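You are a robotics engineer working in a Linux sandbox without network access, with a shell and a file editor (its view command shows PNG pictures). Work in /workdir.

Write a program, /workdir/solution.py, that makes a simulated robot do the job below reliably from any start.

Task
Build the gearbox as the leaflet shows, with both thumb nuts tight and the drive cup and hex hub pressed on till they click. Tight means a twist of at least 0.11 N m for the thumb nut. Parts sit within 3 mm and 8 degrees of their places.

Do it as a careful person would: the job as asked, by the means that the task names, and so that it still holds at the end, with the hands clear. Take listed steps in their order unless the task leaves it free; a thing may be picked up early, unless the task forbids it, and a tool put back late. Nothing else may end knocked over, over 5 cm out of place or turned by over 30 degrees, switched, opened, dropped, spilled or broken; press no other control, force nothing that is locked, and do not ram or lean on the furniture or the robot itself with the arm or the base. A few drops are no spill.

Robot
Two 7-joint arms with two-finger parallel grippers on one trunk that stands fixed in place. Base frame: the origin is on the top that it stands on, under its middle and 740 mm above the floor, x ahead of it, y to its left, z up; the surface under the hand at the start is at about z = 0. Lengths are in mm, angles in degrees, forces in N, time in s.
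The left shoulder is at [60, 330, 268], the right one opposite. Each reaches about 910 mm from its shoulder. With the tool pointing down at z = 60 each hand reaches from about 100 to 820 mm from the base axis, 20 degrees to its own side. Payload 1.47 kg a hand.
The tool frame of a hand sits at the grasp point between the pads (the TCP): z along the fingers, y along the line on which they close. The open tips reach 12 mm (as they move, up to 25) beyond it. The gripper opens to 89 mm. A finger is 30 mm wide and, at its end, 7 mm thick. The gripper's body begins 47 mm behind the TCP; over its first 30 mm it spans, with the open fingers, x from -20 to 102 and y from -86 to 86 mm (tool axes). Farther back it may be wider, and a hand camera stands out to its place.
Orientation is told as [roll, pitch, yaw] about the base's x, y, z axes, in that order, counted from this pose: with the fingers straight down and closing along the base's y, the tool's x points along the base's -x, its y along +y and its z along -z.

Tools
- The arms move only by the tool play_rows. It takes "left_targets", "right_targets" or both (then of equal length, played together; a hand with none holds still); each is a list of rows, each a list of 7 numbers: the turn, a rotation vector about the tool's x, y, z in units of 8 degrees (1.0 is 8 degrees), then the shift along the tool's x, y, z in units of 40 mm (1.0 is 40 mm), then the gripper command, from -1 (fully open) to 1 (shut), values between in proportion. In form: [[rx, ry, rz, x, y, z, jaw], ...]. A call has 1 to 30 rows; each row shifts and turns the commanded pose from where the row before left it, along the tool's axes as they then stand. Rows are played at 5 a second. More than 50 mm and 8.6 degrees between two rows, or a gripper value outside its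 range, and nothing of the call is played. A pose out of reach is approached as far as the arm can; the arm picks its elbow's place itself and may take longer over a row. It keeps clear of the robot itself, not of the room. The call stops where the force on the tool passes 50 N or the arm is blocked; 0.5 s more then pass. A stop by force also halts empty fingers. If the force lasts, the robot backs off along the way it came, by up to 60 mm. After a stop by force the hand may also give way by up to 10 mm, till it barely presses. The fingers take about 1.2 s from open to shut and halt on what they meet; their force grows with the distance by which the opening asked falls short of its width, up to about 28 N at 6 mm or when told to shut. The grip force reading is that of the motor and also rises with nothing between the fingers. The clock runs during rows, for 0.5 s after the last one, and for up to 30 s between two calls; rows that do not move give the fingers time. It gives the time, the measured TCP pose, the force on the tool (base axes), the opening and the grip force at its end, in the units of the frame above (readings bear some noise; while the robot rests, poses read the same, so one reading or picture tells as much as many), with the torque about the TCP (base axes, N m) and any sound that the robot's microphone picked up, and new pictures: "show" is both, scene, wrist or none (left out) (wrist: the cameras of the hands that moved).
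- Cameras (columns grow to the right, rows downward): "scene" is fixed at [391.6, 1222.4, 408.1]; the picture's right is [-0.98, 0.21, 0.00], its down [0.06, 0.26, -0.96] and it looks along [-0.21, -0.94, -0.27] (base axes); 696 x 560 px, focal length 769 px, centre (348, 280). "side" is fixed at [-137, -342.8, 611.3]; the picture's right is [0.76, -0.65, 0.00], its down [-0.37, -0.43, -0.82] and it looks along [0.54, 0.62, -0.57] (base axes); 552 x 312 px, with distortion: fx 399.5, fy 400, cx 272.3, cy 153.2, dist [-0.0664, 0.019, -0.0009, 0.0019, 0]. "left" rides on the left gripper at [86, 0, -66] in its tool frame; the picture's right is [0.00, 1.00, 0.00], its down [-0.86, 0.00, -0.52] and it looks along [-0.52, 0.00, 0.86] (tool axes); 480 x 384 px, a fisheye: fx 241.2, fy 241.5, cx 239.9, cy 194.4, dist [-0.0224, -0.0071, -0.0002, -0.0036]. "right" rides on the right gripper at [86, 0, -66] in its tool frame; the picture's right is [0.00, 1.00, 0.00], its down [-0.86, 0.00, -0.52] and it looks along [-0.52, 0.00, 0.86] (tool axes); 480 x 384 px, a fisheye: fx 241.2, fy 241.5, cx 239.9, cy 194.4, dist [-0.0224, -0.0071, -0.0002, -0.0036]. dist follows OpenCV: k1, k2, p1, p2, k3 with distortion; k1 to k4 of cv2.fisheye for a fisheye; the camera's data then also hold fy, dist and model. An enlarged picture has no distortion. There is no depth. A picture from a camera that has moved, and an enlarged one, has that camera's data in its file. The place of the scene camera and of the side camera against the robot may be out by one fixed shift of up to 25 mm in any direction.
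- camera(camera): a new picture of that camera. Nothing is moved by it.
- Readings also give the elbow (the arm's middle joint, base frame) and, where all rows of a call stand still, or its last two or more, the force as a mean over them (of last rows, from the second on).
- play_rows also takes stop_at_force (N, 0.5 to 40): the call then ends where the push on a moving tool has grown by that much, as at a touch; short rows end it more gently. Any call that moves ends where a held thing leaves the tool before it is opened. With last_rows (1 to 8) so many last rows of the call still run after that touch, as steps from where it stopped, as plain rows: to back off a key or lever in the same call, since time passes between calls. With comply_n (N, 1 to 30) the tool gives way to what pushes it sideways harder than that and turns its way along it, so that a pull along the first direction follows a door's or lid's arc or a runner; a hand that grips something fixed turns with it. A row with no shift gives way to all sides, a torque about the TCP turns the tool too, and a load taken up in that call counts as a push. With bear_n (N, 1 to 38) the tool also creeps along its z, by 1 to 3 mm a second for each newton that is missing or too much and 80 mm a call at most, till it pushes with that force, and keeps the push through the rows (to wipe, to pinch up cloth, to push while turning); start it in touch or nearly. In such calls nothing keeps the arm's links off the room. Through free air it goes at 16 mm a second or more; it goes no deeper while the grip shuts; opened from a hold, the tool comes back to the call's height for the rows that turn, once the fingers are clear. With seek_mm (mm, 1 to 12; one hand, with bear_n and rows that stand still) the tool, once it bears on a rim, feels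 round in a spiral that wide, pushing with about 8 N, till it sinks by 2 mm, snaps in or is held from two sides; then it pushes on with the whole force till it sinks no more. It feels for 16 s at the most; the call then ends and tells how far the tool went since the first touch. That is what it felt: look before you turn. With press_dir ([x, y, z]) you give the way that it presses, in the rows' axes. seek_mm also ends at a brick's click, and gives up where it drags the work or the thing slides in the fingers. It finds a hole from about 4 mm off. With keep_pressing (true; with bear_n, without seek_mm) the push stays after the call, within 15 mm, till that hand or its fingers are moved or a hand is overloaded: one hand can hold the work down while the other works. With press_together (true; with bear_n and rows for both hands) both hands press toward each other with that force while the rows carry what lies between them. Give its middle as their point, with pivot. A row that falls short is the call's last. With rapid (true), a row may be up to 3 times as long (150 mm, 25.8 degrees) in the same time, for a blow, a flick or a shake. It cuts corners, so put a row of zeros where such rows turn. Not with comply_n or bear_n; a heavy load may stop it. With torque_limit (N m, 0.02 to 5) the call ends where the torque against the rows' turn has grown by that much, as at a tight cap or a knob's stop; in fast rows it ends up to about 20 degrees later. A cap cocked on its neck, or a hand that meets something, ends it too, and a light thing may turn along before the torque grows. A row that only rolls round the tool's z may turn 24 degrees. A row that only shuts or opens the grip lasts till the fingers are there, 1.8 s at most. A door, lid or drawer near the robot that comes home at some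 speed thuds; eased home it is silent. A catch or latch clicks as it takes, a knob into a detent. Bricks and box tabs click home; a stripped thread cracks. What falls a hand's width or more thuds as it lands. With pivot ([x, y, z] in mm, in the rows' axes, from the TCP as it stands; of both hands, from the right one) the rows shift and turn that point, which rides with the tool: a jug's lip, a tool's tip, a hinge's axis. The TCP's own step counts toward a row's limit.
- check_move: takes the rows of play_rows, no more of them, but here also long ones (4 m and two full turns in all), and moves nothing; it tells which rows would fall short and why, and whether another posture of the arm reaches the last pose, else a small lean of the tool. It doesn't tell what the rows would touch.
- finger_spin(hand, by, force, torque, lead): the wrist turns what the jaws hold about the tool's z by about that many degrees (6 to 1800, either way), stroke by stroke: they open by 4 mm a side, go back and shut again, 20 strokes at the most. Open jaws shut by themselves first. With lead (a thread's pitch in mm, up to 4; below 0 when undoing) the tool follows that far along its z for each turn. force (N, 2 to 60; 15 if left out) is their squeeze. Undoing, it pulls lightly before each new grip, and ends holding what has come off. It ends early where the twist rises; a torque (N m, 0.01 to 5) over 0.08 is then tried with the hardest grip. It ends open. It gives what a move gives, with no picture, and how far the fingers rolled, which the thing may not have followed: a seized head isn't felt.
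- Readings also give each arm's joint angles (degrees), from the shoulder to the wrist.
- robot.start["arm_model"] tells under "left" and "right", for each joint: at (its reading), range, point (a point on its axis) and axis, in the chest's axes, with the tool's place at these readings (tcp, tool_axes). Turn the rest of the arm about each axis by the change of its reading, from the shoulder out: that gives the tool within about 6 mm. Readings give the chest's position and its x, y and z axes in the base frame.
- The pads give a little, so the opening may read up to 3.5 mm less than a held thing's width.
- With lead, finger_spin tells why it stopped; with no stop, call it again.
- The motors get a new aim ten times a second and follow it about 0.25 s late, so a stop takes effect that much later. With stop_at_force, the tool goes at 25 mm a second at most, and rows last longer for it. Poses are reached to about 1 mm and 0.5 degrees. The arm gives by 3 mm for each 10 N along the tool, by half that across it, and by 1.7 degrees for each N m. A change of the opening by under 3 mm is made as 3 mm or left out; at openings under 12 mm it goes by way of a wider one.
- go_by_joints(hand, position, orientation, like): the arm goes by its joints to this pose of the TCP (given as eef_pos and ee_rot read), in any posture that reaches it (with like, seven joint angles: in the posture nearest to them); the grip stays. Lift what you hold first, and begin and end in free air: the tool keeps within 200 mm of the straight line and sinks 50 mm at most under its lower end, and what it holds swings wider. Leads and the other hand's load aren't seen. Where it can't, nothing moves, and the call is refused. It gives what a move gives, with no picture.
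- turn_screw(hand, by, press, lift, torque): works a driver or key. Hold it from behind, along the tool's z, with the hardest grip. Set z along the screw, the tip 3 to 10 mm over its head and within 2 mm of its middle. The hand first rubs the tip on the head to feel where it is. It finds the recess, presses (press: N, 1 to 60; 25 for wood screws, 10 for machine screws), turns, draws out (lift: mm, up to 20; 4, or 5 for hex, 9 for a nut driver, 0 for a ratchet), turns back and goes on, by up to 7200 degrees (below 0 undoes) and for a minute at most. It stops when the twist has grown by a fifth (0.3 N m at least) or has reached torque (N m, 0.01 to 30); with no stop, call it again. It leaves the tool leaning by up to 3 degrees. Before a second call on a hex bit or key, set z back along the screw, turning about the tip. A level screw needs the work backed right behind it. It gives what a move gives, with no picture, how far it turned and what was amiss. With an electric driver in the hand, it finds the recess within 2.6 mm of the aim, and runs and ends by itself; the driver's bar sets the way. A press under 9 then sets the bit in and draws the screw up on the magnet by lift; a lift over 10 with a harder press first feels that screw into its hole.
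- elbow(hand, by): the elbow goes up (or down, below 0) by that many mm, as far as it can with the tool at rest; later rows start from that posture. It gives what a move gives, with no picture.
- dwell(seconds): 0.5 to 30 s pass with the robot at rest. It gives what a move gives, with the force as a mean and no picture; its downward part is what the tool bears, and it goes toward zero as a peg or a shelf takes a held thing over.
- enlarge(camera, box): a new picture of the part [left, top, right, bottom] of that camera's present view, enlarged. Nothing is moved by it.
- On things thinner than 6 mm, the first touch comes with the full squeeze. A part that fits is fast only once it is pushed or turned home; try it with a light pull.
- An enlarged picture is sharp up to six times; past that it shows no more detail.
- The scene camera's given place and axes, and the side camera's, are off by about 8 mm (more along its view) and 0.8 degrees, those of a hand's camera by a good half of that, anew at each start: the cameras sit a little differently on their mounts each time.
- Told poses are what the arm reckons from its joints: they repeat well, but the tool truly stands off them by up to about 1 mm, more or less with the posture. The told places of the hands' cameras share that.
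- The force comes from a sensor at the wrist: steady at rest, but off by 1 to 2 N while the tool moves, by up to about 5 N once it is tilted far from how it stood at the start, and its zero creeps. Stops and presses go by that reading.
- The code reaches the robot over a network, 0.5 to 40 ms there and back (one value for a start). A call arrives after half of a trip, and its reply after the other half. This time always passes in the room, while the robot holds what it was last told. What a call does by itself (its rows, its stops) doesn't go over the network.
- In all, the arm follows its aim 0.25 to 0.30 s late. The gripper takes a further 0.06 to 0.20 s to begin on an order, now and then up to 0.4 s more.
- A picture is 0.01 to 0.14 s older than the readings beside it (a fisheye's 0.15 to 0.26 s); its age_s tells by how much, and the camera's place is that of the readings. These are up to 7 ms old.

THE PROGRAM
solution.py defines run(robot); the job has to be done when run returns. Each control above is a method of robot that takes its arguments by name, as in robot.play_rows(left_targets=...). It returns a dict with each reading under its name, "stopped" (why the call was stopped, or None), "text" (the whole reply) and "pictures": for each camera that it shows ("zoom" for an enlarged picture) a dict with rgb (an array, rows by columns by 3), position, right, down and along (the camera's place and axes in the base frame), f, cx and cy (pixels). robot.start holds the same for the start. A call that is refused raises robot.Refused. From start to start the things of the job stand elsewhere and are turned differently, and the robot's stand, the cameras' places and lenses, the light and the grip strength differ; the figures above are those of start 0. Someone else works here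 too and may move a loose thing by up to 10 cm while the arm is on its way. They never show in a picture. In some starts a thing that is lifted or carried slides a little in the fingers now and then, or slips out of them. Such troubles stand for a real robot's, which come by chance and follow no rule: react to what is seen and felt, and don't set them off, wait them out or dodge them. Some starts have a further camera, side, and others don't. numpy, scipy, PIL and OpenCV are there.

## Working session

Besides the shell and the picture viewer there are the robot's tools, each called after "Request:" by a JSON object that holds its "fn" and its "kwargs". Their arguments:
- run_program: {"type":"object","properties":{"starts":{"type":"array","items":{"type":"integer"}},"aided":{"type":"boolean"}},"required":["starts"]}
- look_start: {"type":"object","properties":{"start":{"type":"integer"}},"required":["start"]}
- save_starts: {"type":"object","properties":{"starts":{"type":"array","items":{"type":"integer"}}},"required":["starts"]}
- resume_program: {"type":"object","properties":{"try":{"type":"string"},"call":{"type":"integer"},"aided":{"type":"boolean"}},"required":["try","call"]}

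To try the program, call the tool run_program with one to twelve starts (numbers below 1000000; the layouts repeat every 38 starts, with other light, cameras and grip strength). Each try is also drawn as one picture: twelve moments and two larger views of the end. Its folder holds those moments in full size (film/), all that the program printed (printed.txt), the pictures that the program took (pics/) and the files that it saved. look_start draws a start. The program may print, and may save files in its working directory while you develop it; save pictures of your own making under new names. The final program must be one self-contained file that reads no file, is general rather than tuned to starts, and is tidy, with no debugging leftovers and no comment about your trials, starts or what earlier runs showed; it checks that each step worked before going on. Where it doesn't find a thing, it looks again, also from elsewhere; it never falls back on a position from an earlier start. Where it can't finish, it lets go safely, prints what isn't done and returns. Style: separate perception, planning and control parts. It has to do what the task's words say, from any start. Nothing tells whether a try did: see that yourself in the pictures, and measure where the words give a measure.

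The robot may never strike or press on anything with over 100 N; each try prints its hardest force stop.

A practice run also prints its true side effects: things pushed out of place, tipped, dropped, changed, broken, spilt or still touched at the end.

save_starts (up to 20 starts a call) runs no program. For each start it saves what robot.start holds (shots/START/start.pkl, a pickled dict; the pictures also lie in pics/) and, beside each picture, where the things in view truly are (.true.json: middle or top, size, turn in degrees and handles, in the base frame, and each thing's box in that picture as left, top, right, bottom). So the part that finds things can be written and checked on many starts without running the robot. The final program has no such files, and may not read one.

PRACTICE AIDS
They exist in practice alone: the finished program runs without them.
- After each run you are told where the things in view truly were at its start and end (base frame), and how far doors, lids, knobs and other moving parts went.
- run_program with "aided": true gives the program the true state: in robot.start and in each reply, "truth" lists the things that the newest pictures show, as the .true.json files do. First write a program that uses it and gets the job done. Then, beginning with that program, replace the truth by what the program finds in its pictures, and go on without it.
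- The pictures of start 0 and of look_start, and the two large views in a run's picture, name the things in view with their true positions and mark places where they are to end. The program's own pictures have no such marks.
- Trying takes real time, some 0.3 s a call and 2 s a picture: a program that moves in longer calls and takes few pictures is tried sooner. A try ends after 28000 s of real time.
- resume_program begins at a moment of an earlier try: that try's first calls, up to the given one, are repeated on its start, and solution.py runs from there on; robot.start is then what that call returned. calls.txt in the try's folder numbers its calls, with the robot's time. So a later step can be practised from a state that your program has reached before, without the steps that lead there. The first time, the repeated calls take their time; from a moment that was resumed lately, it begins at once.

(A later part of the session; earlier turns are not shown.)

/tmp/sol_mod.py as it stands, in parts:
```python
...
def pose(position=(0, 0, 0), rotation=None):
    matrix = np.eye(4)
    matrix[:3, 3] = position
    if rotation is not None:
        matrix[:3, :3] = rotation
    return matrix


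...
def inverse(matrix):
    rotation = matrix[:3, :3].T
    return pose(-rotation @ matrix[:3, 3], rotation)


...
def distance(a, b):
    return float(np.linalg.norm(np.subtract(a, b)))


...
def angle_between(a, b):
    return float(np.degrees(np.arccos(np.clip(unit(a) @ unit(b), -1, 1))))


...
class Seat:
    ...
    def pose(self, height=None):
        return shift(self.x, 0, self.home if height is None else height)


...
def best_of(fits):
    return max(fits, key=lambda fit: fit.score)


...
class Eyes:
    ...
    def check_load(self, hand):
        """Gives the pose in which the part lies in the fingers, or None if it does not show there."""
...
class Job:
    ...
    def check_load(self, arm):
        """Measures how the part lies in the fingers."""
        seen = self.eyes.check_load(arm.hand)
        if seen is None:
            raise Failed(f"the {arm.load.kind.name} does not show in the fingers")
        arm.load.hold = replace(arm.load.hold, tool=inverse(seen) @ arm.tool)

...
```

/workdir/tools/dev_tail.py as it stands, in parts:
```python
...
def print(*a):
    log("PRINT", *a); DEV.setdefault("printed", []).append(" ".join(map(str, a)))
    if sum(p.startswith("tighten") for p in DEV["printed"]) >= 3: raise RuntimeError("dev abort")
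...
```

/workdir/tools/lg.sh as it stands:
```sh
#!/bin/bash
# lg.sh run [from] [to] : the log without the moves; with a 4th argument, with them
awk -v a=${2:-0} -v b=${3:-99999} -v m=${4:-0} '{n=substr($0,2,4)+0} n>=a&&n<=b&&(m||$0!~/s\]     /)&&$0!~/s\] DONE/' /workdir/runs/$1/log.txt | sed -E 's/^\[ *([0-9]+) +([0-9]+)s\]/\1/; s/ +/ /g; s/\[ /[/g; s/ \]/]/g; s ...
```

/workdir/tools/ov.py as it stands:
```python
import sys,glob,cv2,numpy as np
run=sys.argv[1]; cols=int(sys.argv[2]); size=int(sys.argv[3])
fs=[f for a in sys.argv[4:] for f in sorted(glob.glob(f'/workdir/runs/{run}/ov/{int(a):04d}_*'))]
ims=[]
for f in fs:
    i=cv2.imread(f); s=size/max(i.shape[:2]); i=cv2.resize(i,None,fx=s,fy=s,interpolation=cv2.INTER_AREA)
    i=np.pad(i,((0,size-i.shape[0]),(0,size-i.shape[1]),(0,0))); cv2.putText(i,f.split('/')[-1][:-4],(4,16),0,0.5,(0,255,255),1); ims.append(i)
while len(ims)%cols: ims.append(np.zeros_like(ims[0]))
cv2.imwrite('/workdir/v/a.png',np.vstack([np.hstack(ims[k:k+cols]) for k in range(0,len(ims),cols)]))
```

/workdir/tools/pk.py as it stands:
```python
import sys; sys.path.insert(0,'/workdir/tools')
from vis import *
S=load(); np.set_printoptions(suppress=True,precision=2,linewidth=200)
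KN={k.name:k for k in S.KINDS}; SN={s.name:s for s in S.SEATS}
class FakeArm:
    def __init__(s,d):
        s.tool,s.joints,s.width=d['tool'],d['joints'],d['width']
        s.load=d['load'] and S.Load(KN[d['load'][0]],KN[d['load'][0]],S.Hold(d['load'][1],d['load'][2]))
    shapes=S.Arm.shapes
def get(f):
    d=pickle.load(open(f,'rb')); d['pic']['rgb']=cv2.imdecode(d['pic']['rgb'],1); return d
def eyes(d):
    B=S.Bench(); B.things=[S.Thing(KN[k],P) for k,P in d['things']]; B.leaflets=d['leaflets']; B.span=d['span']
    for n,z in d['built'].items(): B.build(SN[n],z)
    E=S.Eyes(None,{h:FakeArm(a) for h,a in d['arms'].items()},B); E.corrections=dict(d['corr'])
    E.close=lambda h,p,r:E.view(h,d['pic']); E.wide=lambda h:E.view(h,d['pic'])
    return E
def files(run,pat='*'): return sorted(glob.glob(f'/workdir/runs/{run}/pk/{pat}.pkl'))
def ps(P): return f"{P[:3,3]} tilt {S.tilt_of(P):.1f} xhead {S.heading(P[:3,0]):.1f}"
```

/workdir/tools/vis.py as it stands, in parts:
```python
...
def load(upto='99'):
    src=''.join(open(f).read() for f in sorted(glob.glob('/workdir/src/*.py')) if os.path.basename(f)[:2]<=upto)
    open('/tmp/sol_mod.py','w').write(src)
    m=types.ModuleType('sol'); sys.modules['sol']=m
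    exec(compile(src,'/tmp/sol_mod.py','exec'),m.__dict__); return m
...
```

```bash
cd /workdir && tools/lg.sh 034_start184 188 208 1 | cut -c1-150;  tools/lg.sh 034_start184 280 385 1 | cut -c1-150 | grep -v "go_by"; sed -n 477p runs/034_start184/log.txt | cut -c1-500
```

```text
188 seated output gear 5.23 0.74 [0.2 -0.0 5.2] t0.3
188 STEP fit the cover
189 play_ l 1 [225.0 615.8 349.8] [0.0 -0.1 -120.] w 69.9 F [0.2 -0.1 0.1] Tz 0.0 1s 
190 go_by r [511.5 -228.0 275.1] [0.8 0.6 -177.2] w 16.6 F [0.3 0.0 0.5] Tz 0.0 3s 
191 go_by r [313.1 -541.6 349.8] [0.0 -0.2 140.3] w 16.6 F [-0.2 -0.6 0.1] Tz 0.0 4s 
193 go_by l [242.9 646.0 460.] [0.0 -0.1 -120.] w 69.9 F [0.2 -0.3 -0.3] Tz 0.0 1s 
194 go_by l [332.4 360.4 112.2] [-0.9 -0.4 -170.6] w 69.9 F [-0.1 -0.2 0.] Tz 0.01 2s 
196 measure cover l 0.64 [349.0 362.0 -0.1] t0.2 h-170.7 moved [2.4 -1.4 0.1]
196 close_on the cover left [334.1 359.6 37.1] lean 0 cost 0.7
197 play_ l 17 {'saf': 5} [334.1 359.7 50.7] [0.2 0.1 -170.6] w 69.9 F [0.0 0.0 1.7] Tz -0.02 5s stopped in row 16 (left hand): FORCE; the 
197 PRINT fit the cover: the fingers met something on the way to the cover
198 play_ l 1 [334.0 359.7 50.6] [0.2 0.1 -170.6] w 77.0 F [0.2 -0.3 0.] Tz -0.01 1s 
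199 play_ l 6 [334.0 359.6 125.3] [0.2 0.1 -170.6] w 77.0 F [-0.2 -0.3 0.] Tz 0.0 2s 
200 play_ l 1 [334.1 359.6 125.2] [0.2 0.1 -170.6] w 69.9 F [-0.2 -0.2 0.2] Tz 0.0 1s 
201 play_ l 1 [333.8 358.5 111.7] [-0.3 0.2 -170.6] w 69.9 F [-0.1 -0.2 0.3] Tz 0.01 1s 
203 measure cover l 0.13 [345.5 356.9 -0.] t0.1 h-175.7 moved [-3.5 -5.1 0.1]
205 identify cover l [374.9 313.6] 0.71 [387.7 321.9 -0.8] t0.8 h-165.9 cpu 1
205 PRINT fit the cover: the cover is not where it was
206 play_ l 3 [373.1 317.8 111.] [0.4 -0.1 -166.] w 69.9 F [0.0 -0.1 0.2] Tz 0.0 2s 
208 measure cover l 0.65 [388.4 322.7 0.] t0.2 h-166.0 moved [0.7 0.8 0.8]
208 close_on the cover left [373.7 319.1 37.2] lean 0 cost 0.7
283 load thumb nut 0.58 raw/used [0.8 0.4 1.1] [1.6 0.3 -0.1] 0.1
284 measure base l 0.28 [318.1 206.3 0.1] t0.0 h-138.0 moved [-0.1 -0.7 0.1]
286 identify base l [281.8 187.8] 0.24 - cpu 2
290 identify base l [307.5 217.] 0.71 [317.7 207.9 -0.7] t1.1 h-138.8 cpu 3
293 load thumb nut 0.62 raw/used [2.1 0.1 2.8] [3.4 0.1 0.9] 29.9
294 measure base l 0.27 [318.3 206.4 0.] t0.0 h-138.4 moved [0.6 -1.5 0.7]
296 identify base l [281.8 191.] 0.24 - cpu 2
300 identify base l [307.5 217.5] 0.71 [317.6 207.9 -0.7] t1.1 h-138.8 cpu 3
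303 load thumb nut 0.62 raw/used [0.3 -0.2 0.7] [-0.4 -0.1 1.2] 0.3
304 measure base l 0.55 [318.2 206.2 -0.1] t0.0 h-138.4 moved [0.7 -1.7 0.6]
305 play_ l 16 {'saf': 3.0} [272.4 164.9 92.2] [-0.3 29.8 45.2] w 17.8 F [-1.0 0.3 0.4] Tz 0.08 4s 
306 play_ l 6 {'saf': 3.0} [272.6 164.6 90.3] [-0.3 29.8 45.1] w 17.8 F [-0.8 0.4 1.1] Tz 0.08 2s stopped in row 3 (left hand): FORCE; the c 
307 play_ l 5 {'saf': 4.5} [272.8 164.6 90.2] [-0.3 29.8 45.1] w 17.8 F [-1.1 0.6 1.6] Tz 0.1 2s stopped in row 3 (left hand): FORCE; the c 
308 play_ l 5 {'saf': 6.0} [272.7 164.6 90.2] [-0.4 29.8 45.1] w 17.8 F [-1.3 0.4 1.8] Tz 0.07 3s stopped in row 3 (left hand): FORCE; the c 
308 lower OUT thumb nut False foot 54.9
308 PRINT the OUT thumb nut did not go in
309 play_ l 6 [272.2 165.6 162.9] [0.2 30.3 45.] w 17.8 F [-0.7 0.1 -0.1] Tz 0.04 2s 
312 load thumb nut 0.64 raw/used [-0.0 -0.3 0.1] [-0.1 -0.1 0.1] 0.3
313 measure base l 0.49 [318.5 206.4 0.1] t0.1 h-138.4 moved [0.3 0.3 0.1]
314 play_ l 16 {'saf': 3.0} [272.6 163.0 92.3] [-0.2 29.6 15.] w 17.8 F [-0.7 0.1 0.4] Tz 0.03 4s 
315 play_ l 6 {'saf': 3.0} [273.7 162.8 90.3] [-0.2 29.6 15.] w 17.8 F [-0.4 0.2 1.7] Tz 0.04 3s stopped in row 4 (left hand): FORCE; the c 
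316 play_ l 4 {'saf': 4.5} [273.9 162.8 90.2] [-0.2 29.5 15.] w 17.8 F [-0.8 0.1 2.1] Tz 0.03 3s stopped in row 2 (left hand): FORCE; the c 
317 play_ l 4 {'saf': 6.0} [273.8 162.9 90.] [-0.2 29.5 15.] w 17.8 F [-0.4 0.5 1.3] Tz 0.02 3s stopped in row 3 (left hand): FORCE; the c 
318 play_ l 1 [274.2 163.7 92.4] [0.0 30.0 15.1] w 17.8 F [-0.4 0.5 0.4] Tz 0.04 2s 
319 play_ l 5 {'saf': 3.0} [274.9 164.0 90.2] [0.0 30.0 15.1] w 17.8 F [-0.7 0.5 1.1] Tz 0.04 2s stopped in row 3 (left hand): FORCE; the c 
320 play_ l 4 {'saf': 4.5} [274.8 164.0 90.1] [0.0 30.0 15.1] w 17.8 F [-1.1 0.6 1.1] Tz 0.05 2s stopped in row 2 (left hand): FORCE; the c 
321 play_ l 1 [272.4 164.1 92.] [-0.2 29.6 15.] w 17.8 F [-0.5 0.4 0.2] Tz 0.03 1s 
322 play_ l 6 {'saf': 3.0} [273.1 164.0 90.4] [-0.2 29.6 15.] w 17.8 F [-0.8 0.4 1.] Tz 0.03 2s stopped in row 4 (left hand): FORCE; the c 
323 play_ l 4 {'saf': 4.5} [273.1 164.0 90.3] [-0.2 29.6 15.] w 17.8 F [-0.4 0.5 1.3] Tz 0.02 3s stopped in row 3 (left hand): FORCE; the c 
324 play_ l 1 [272.2 164.2 92.] [-0.2 29.6 15.] w 17.8 F [-0.9 0.3 0.2] Tz 0.04 1s 
325 play_ l 6 {'saf': 3.0} [273.0 164.0 90.1] [-0.2 29.6 15.] w 17.8 F [-0.6 0.4 1.2] Tz 0.04 3s stopped in row 4 (left hand): FORCE; the c 
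326 play_ l 4 {'saf': 4.5} [272.8 163.6 90.1] [-0.2 29.6 15.] w 17.8 F [-0.7 0.2 1.4] Tz 0.03 3s stopped in row 3 (left hand): FORCE; the c 
327 play_ l 1 [272.5 162.4 91.8] [-0.2 29.6 15.] w 17.8 F [-0.5 0.4 0.2] Tz 0.03 2s 
328 play_ l 6 {'saf': 3.0} [273.1 162.5 90.] [-0.2 29.6 15.] w 17.8 F [-0.7 0.3 1.3] Tz 0.03 2s stopped in row 4 (left hand): FORCE; the c 
329 play_ l 4 {'saf': 4.5} [273.2 162.5 89.9] [-0.2 29.6 15.] w 17.8 F [-0.9 0.5 1.3] Tz 0.05 2s stopped in row 2 (left hand): FORCE; the c 
329 lower OUT thumb nut False foot 54.4
329 PRINT the OUT thumb nut did not go in
330 play_ l 6 [273.4 163.5 162.4] [-0.2 29.6 15.] w 17.8 F [-0.7 0.5 0.4] Tz 0.04 2s 
333 load thumb nut 0.70 raw/used [0.3 0.2 -0.1] [0.0 0.1 0.1] 0.5
334 measure base l 0.61 [317.6 206.2 0.1] t0.7 h-138.7 moved [-0.8 -0.2 0.1]
335 play_ l 16 {'saf': 3.0} [269.0 166.5 92.1] [-0.1 29.6 74.9] w 17.8 F [-0.9 0.2 -0.2] Tz 0.07 5s 
336 play_ l 6 {'saf': 3.0} [270.2 166.5 90.] [-0.2 29.6 74.9] w 17.8 F [-0.7 0.0 1.2] Tz 0.07 3s stopped in row 3 (left hand): FORCE; the c 
337 play_ l 4 {'saf': 4.5} [270.2 166.4 89.9] [-0.2 29.6 74.9] w 17.8 F [-0.9 0.5 2.] Tz 0.06 3s stopped in row 3 (left hand): FORCE; the c 
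338 play_ l 4 {'saf': 6.0} [270.2 166.5 89.9] [-0.2 29.6 74.9] w 17.8 F [-0.4 0.3 2.] Tz 0.03 3s stopped in row 3 (left hand): FORCE; the c 
339 play_ l 1 [271.0 166.2 91.8] [-0.2 29.6 75.4] w 17.8 F [-1.1 0.2 0.1] Tz 0.08 1s 
340 play_ l 5 {'saf': 3.0} [271.6 166.2 89.8] [-0.2 29.6 75.3] w 17.8 F [-0.5 0.1 1.] Tz 0.05 2s stopped in row 3 (left hand): FORCE; the c 
341 play_ l 4 {'saf': 4.5} [271.5 166.2 89.8] [-0.2 29.6 75.4] w 17.8 F [-0.6 0.4 1.4] Tz 0.03 2s stopped in row 3 (left hand): FORCE; the c 
342 play_ l 1 [270.4 168.3 91.7] [-0.2 29.6 74.8] w 17.8 F [-0.6 0.2 -0.1] Tz 0.04 1s 
343 play_ l 6 {'saf': 3.0} [270.6 168.5 89.7] [-0.2 29.6 74.9] w 17.8 F [-0.6 0.2 1.3] Tz 0.05 3s stopped in row 4 (left hand): FORCE; the c 
344 play_ l 4 {'saf': 4.5} [270.8 168.5 89.7] [-0.2 29.6 74.9] w 17.8 F [-0.9 0.2 1.5] Tz 0.09 2s stopped in row 2 (left hand): FORCE; the c 
345 play_ l 1 [266.9 167.8 91.6] [-0.1 29.6 74.9] w 17.8 F [-0.6 0.2 -0.2] Tz 0.05 1s 
346 play_ l 6 {'saf': 3.0} [267.7 167.6 89.7] [-0.2 29.6 74.9] w 17.8 F [-1.2 0.4 1.1] Tz 0.07 2s stopped in row 4 (left hand): FORCE; the c 
347 play_ l 4 {'saf': 4.5} [267.8 167.6 89.7] [-0.2 29.6 74.9] w 17.8 F [-1.2 0.5 1.1] Tz 0.07 2s stopped in row 2 (left hand): FORCE; the c 
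348 play_ l 1 [267.4 166.7 91.8] [-0.2 29.6 74.9] w 17.8 F [-1.0 0.2 0.] Tz 0.08 1s 
349 play_ l 6 {'saf': 3.0} [267.5 166.6 89.9] [-0.2 29.6 74.9] w 17.8 F [-1.0 0.4 1.3] Tz 0.07 2s stopped in row 4 (left hand): FORCE; the c 
350 play_ l 4 {'saf': 4.5} [267.6 166.6 89.8] [-0.2 29.6 74.9] w 17.8 F [-1.0 0.1 1.3] Tz 0.06 2s stopped in row 2 (left hand): FORCE; the c 
351 play_ l 1 [268.2 164.5 91.9] [-0.1 29.6 75.4] w 17.8 F [-1.0 0.5 0.3] Tz 0.08 1s 
352 play_ l 5 {'saf': 3.0} [268.5 164.5 91.8] [-0.2 29.6 75.4] w 17.8 F [-0.9 0.6 0.8] Tz 0.06 2s stopped in row 2 (left hand): FORCE; the c 
353 play_ l 5 {'saf': 4.5} [268.3 164.3 91.2] [-0.1 29.6 75.4] w 17.8 F [-0.9 0.1 -0.2] Tz 0.08 3s stopped in row 3 (left hand): FORCE; the c 
354 play_ l 1 [269.9 165.2 92.7] [-0.2 29.6 74.9] w 17.8 F [-0.6 0.6 -0.1] Tz 0.05 1s 
355 play_ l 6 {'saf': 3.0} [270.0 164.6 89.9] [-0.2 29.6 74.9] w 17.8 F [0.0 0.4 0.7] Tz 0.05 2s stopped in row 4 (left hand): FORCE; the c 
356 play_ l 4 {'saf': 4.5} [270.1 164.6 89.9] [-0.1 29.6 74.9] w 17.8 F [-0.6 0.2 1.3] Tz 0.04 2s stopped in row 3 (left hand): FORCE; the c 
356 lower OUT thumb nut False foot 54.4
356 PRINT the OUT thumb nut did not go in
357 play_ l 6 [270.0 166.8 162.1] [0.1 29.7 75.2] w 17.8 F [-0.5 0.3 -0.3] Tz 0.05 2s 
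360 play_ l 15 {'saf': 4} [301.7 4.6 43.8] [-0.2 30.1 75.] w 17.8 F [-0.9 0.2 0.5] Tz 0.07 3s 
361 play_ l 5 {'saf': 3} [301.8 5.0 38.] [-0.2 30.1 75.] w 17.8 F [-1.2 0.4 0.8] Tz 0.1 1s stopped in row 5 (left hand): FORCE; the c 
362 play_ l 1 [301.8 5.0 37.9] [-0.2 30.1 75.] w 24.4 F [-1.1 0.2 0.] Tz 0.09 1s 
363 play_ l 6 [302.5 5.1 112.8] [-0.2 30.1 75.] w 24.4 F [-0.9 0.1 0.1] Tz 0.06 1s 
364 play_ l 1 [302.4 5.0 112.6] [-0.2 30.1 75.] w 29.6 F [-0.9 0.2 0.2] Tz 0.07 1s 
367 measure thumb nut l 0.72 [301.8 7.8 -0.1] t0.1 h-112.5 moved [1.7 7.4 -2.6]
368 measure thumb nut l 0.74 [301.8 7.8 -0.1] t0.1 h60.6 moved [0.1 0.0 0.]
368 close_on the thumb nut left [301.9 7.8 29.9] lean 0 cost 0.4
369 play_ l 19 {'saf': 5} [302.2 7.8 29.3] [0.0 0.1 75.1] w 29.6 F [-0.6 -0.4 0.] Tz 0.0 3s 
370 play_ l 1 [302.1 7.9 29.1] [0.0 0.1 75.1] w 17.8 F [-0.4 -0.5 0.1] Tz 0.0 1s 
371 play_ l 6 [301.3 7.9 103.6] [0.0 0.2 75.1] w 17.8 F [-0.3 -0.1 -0.5] Tz -0.01 2s 
374 load thumb nut 0.80 raw/used [0.2 -0.2 1.1] [0.1 -0.2 1.3] 0.0
375 measure base l 0.65 [318.0 205.6 -0.7] t0.7 h-137.2 moved [0.3 -0.7 -0.8]
376 play_ l 16 {'saf': 3.0} [268.4 160.1 86.5] [0.4 -0.5 15.4] w 17.8 F [-0.1 -0.2 0.1] Tz 0.0 6s 
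377 play_ l 6 {'saf': 3.0} [268.5 160.0 76.9] [0.5 -0.5 15.3] w 17.8 F [-0.6 -0.2 0.3] Tz 0.0 4s stopped in row 6 (left hand): FORCE; the c 
377 lower OUT thumb nut True foot 46.4
378 play_ l 1 [268.5 160.0 76.8] [0.5 -0.5 15.3] w 24.8 F [-0.6 -0.4 -0.1] Tz 0.0 2s 
379 play_ l 6 [267.5 161.0 151.4] [0.2 -0.7 15.3] w 24.8 F [-0.2 -0.3 -0.4] Tz 0.0 1s 
380 measure base l 0.73 [318.2 205.8 -0.6] t0.6 h-137.0 moved [0.2 0.2 0.]
381 seated OUT thumb nut 47.24 0.70 [0.1 0.1 47.2] t0.2
381 STEP tighten the OUT thumb nut
382 play_ l 1 [267.5 161.0 151.3] [0.2 -0.7 15.3] w 31.4 F [-0.2 -0.3 -0.3] Tz 0.0 1s 
385 measure base l 0.59 [317.6 205.3 -0.] t0.1 h-137.5 moved [-0.6 -0.5 0.6]
385 close_on the gearbox left [362.4 247.8 76.1] lean 35 cost 1.7
[ 472  1055s] REFUSED go_by_joints {'hand': 'right', 'position': [334.10037051279045, 204.4643726021401, 148.3392714749097], 'orientation': [-1.2792220136031298, 60.59413575836396, -106.37090860117733], 'like': [52.307358982988745, 27.27962831563909, 0.0, 134.09360417955259, -29.18358937199656, -43.81155057064443, 11.01521539124252]} it found no way there; nothing moved
```

```bash
cd /workdir && tools/lg.sh 034_start184 268 283 1 | cut -c1-150; python tools/ov.py 034_start184 4 400 196 203 283 284 293 294 303 304 312 313 333 334
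```

```text
268 measure thumb nut r 0.72 [83.7 -247.2 0.] t0.1 h99.1 moved [7.4 -0.8 -0.]
269 measure thumb nut r 0.74 [83.8 -247.2 0.] t0.1 h-53.7 moved [0.0 -0.0 -0.]
270 play_ l 1 [224.8 615.3 349.9] [-0.1 -0.2 -120.1] w 30.0 F [0.0 -0.1 -0.1] Tz 0.0 4s 
271 go_by r [312.5 -542.5 350.1] [-0.2 -0.1 140.] w 30.0 F [0.3 0.2 0.1] Tz -0.01 3s 
273 go_by l [473.9 99.2 285.7] [41.4 45.0 149.1] w 30.0 F [-1.3 0.1 -0.2] Tz 0.18 2s 
274 go_by l [107.5 -155.7 104.8] [-0.2 60.0 75.1] w 30.0 F [-1.3 0.4 0.1] Tz 0.19 2s 
276 measure thumb nut l 0.68 [83.5 -245.9 0.] t0.1 h-71.9 moved [-0.3 1.3 -0.]
276 close_on the thumb nut left [86.6 -234.2 29.9] lean 60 cost 7.2
277 play_ l 25 {'saf': 5} [87.4 -231.9 32.] [-0.1 60.0 75.1] w 30.0 F [-1.6 0.6 0.] Tz 0.23 5s 
278 play_ l 1 [87.5 -231.9 32.] [-0.1 60.0 75.1] w 17.8 F [-1.5 0.4 0.1] Tz 0.24 1s 
279 play_ l 9 [109.0 -152.1 107.9] [-0.1 60.0 75.2] w 17.8 F [-1.4 0.5 0.4] Tz 0.2 3s 
280 go_by l [286.6 -25.9 164.7] [-18.1 64.8 59.5] w 17.8 F [-1.4 0.3 -0.2] Tz 0.22 3s 
281 go_by l [273.3 176.5 159.3] [-0.9 60.0 74.4] w 17.8 F [-1.2 0.0 0.] Tz 0.15 2s 
283 load thumb nut 0.58 raw/used [0.8 0.4 1.1] [1.6 0.3 -0.1] 0.1
```

View /workdir/v/a.png

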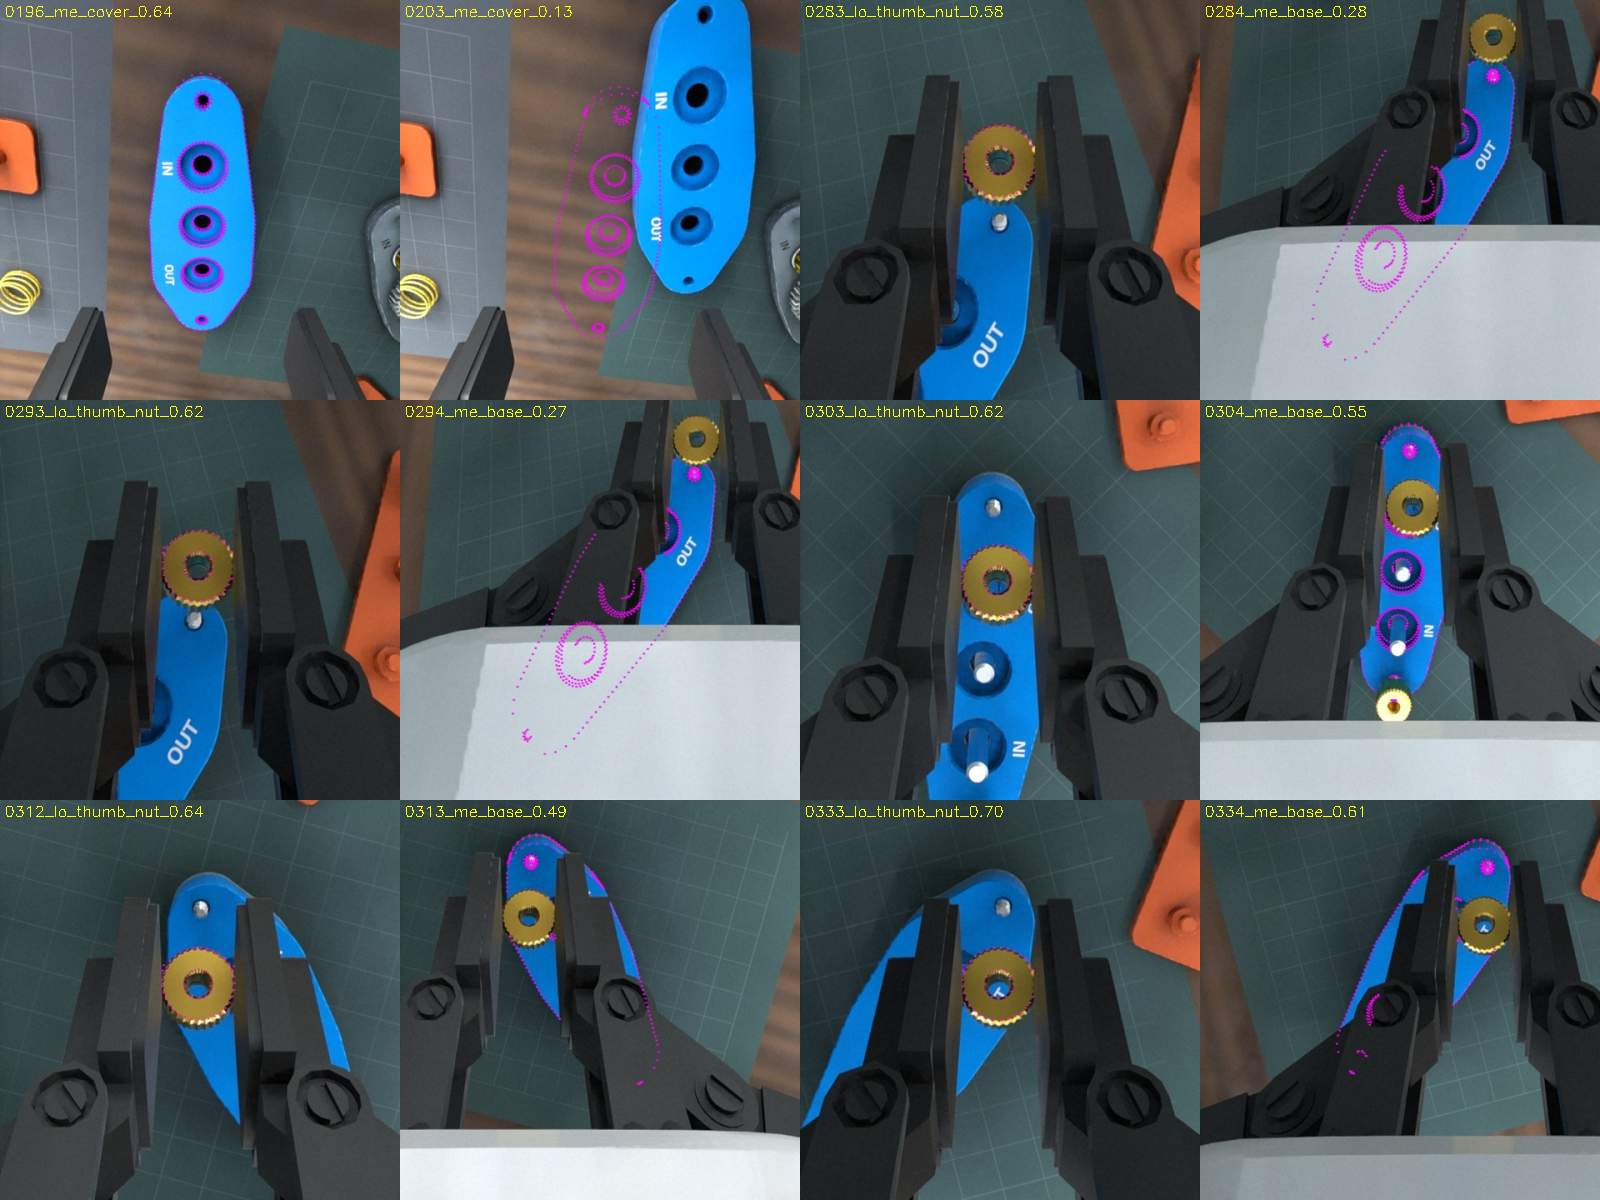

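```bash
cd /workdir && cat > /tmp/lo.py <<'EOF'
import sys; sys.path.insert(0,'/workdir/tools')
from pk import *
import glob
fits=[]; r0=S.recognise
def rec(*a,**k): f=r0(*a,**k); fits.append(f); return f
S.recognise=rec
fs=sorted(f for f in glob.glob('/workdir/runs/0[23]*/pk/*_lo.pkl'))[int(sys.argv[1])::2]
for f in fs:
    try: d=get(f); E=eyes(d)
    except Exception as e: continue
    fits.clear(); a=E.arms[d['hand']]; G=a.tool@S.inverse(a.load.hold.tool); E.check_load(d['hand']); b=S.best_of(fits)
    if len(fits)>1: print(f.split('/')[3],f.split('/')[-1][:4],a.load.kind.name,f'first {fits[0].score:.2f} {S.angle_between(fits[0].pose[:3,2],G[:3,2]):.0f}deg best {b.score:.2f} {S.angle_between(b.pose[:3,2],G[:3,2]):.0f}deg d {S.distance(b.pose[:3,3],fits[0].pose[:3,3]):.1f} ratio {fits[0].score/b.score:.2f}',flush=True)
print(len(fs))
EOF
(python /tmp/lo.py 0 > /tmp/a0.txt 2>&1 & python /tmp/lo.py 1 > /tmp/a1.txt 2>&1; wait); sort /tmp/a0.txt /tmp/a1.txt | awk '$NF<0.97'; grep -n "class Stack" -A45 src/10_solids.py; python - <<'EOF'
import cv2
cv2.imwrite('/workdir/v/a.png',cv2.resize(cv2.imread('/workdir/runs/034_start184/ov/0285_wide_left.jpg'),None,fx=2,fy=2))
EOF
```

```text
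020_start6 0172 bearing first 0.35 2deg best 0.46 3deg d 1.0 ratio 0.77
027_start79 0397 bearing first 0.34 0deg best 0.49 31deg d 13.3 ratio 0.69
027_start79 0426 bearing first 0.42 2deg best 0.73 13deg d 3.0 ratio 0.58
034_start164 0533 hex hub first 0.51 1deg best 0.53 1deg d 0.4 ratio 0.96
034_start164 0538 hex hub first 0.31 0deg best 0.50 0deg d 2.0 ratio 0.61
034_start184 0293 thumb nut first 0.52 0deg best 0.62 30deg d 6.7 ratio 0.85
034_start184 0489 drive cup first 0.51 1deg best 0.60 2deg d 3.7 ratio 0.85
144:class Stack(Shape):
145-    """Upright parts built together. A member is a shape, its offset, and whether it is drawn."""
146-
147-    def __init__(self, members):
148-        self.members = members
149-        super().__init__([Column(solid.radius if solid.corners is None else solid.corners,
150-                                 solid.foot + at[2], solid.top + at[2], at=solid.at + at[:2])
151-                          for shape, at, _ in members for solid in shape.solids])
152-
153-    def depth(self, points):
154-        return np.max([shape.depth(points - at) for shape, at, _ in self.members], axis=0)
155-
156-    def hides(self, points, eye, margin=-0.08):
157-        return np.any([shape.hides(points - at, eye - at, margin) for shape, at, _ in self.members],
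158-                      axis=0)
159-
160-    def seen_edges(self, eye, every=1):
161-        seen = []
162-        for member in (member for member in self.members if member[2]):
163-            edges = member[0].seen_edges(eye - member[1], every) + np.r_[member[1], 0, 0, 0]
164-            for shape, at, _ in (other for other in self.members if other is not member):
165-                edges = edges[~shape.hides(edges[:, :3] - at, eye - at)]
166-            seen.append(edges)
167-        return np.vstack(seen)
168-
169-
170-class Block:
171-    """A box along the axes, between two corners."""
172-
173-    def __init__(self, low, high):
174-        self.middle, self.half = np.add(low, high) / 2, np.subtract(high, low) / 2
175-        self.size = float(np.linalg.norm(self.half))
176-
177-    def gap(self, points):
178-        beyond = np.abs(points - self.middle) - self.half
179-        return np.linalg.norm(np.maximum(beyond, 0), axis=-1) + np.minimum(beyond.max(axis=-1), 0)
180-
181-
182-class Balls:
183-    """Balls, each with the margin that it is to keep; centres may hold many placings of them."""
184-
185-    def __init__(self, centres, radii, margins):
186-        self.centres, self.radii, self.margins = centres, radii, margins
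187-
188-    def __add__(self, other):
189-        return Balls(np.concatenate([self.centres, other.centres], axis=-2),
```

View /workdir/v/a.png

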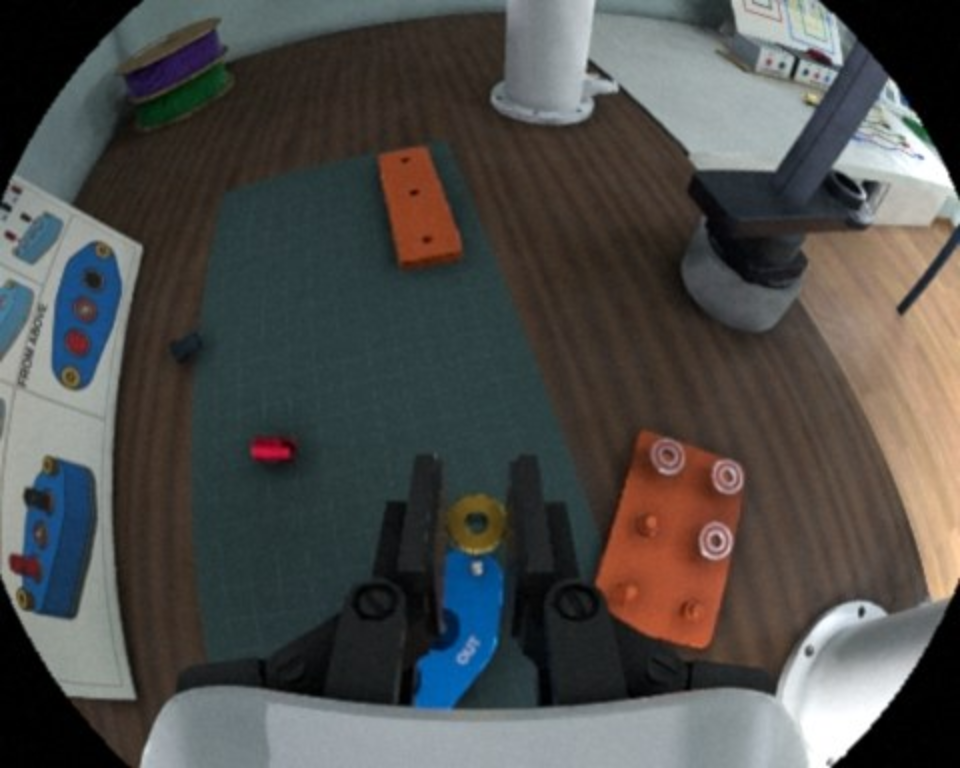

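```bash
cd /workdir
grep -n "fingers(" src/*.py tools/*.py | grep -v set_fingers; grep -n "enough" src/*.py | grep -v '"""'; grep -n "def box" -A4 src/*.py; grep -n "def depth" -A8 src/10_solids.py | head -40
```

```text
src/17_body.py:21:def fingers(tool, width):
src/30_eyes.py:250:        blockers = fingers(arm.tool, hold.width)
src/50_arm.py:59:        return fingers(self.tool, self.width) + load
tools/dev_tail.py:76:    save(f"lo_{arm.load.kind.name}_{DEV['fit'].score:.2f}", DEV["view"], [(m.shape, DEV["fit"].pose)], fingers(arm.tool, arm.load.hold.width)); keep("lo", hand=hand)
tools/lib1.py:8:        bl=fingers(s.pose(h),s.r[h+'_grip_width'])+list(block); t=time.time()
tools/t_rec.py:14:        bl=S.fingers(S.tool_pose(p['read'][h+'_eef_pos'],p['read'][h+'_ee_rot']),0)
src/15_kit.py:149:    force, and may let go once it is under enough. Left alone, it then stays at home.
src/15_kit.py:155:    enough: float
src/40_plan.py:325:        options, enough = [], np.inf
src/40_plan.py:327:            if least > enough:
src/40_plan.py:336:                    enough = min(enough, max(least + 0.3, cost - 3.0))
src/40_plan.py:417:        return turns_of(seat.kind, self.bench.base.pose @ seat.pose(seat.enough + 1))
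src/60_job.py:301:            return shift(*aside, height - seat.enough - 1) @ stop.at.tool
src/60_job.py:311:                if arm.tool[2, 3] < tool_at(seat.enough)[2, 3]:
src/10_solids.py:241:def box(x, y):
src/10_solids.py-242-    return np.array([(-x, -y), (x, -y), (x, y), (-x, y)], float)
src/10_solids.py-243-
src/10_solids.py-244-
src/10_solids.py-245-def hull_of(circles):
40:    def depth(self, points, hole=False):
41-        """How far these points lie inside the column."""
42-        inset = self.inset(points)
43-        ends = []
44-        for bevel, within in zip(self.bevels, (points[..., 2] - self.foot, self.top - points[..., 2])):
45-            if hole and bevel:
46-                inset = np.maximum(inset, (inset + bevel - within) * 0.7)
47-                within = within + 1.0
48-            elif bevel:
--
116:    def depth(self, points):
117-        """How far these points lie inside the part; negative outside."""
118-        depth = reduce(np.maximum, [solid.depth(points) for solid in self.solids])
119-        return reduce(np.minimum, [-hole.depth(points, hole=True) for hole in self.holes], depth)
120-
121-    def gap(self, points):
122-        """How far these points lie from the part, its holes taken as filled."""
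123-        return reduce(np.minimum, [solid.gap(points) for solid in self.solids])
124-
--
153:    def depth(self, points):
154-        return np.max([shape.depth(points - at) for shape, at, _ in self.members], axis=0)
155-
156-    def hides(self, points, eye, margin=-0.08):
157-        return np.any([shape.hides(points - at, eye - at, margin) for shape, at, _ in self.members],
158-                      axis=0)
159-
160-    def seen_edges(self, eye, every=1):
161-        seen = []
```

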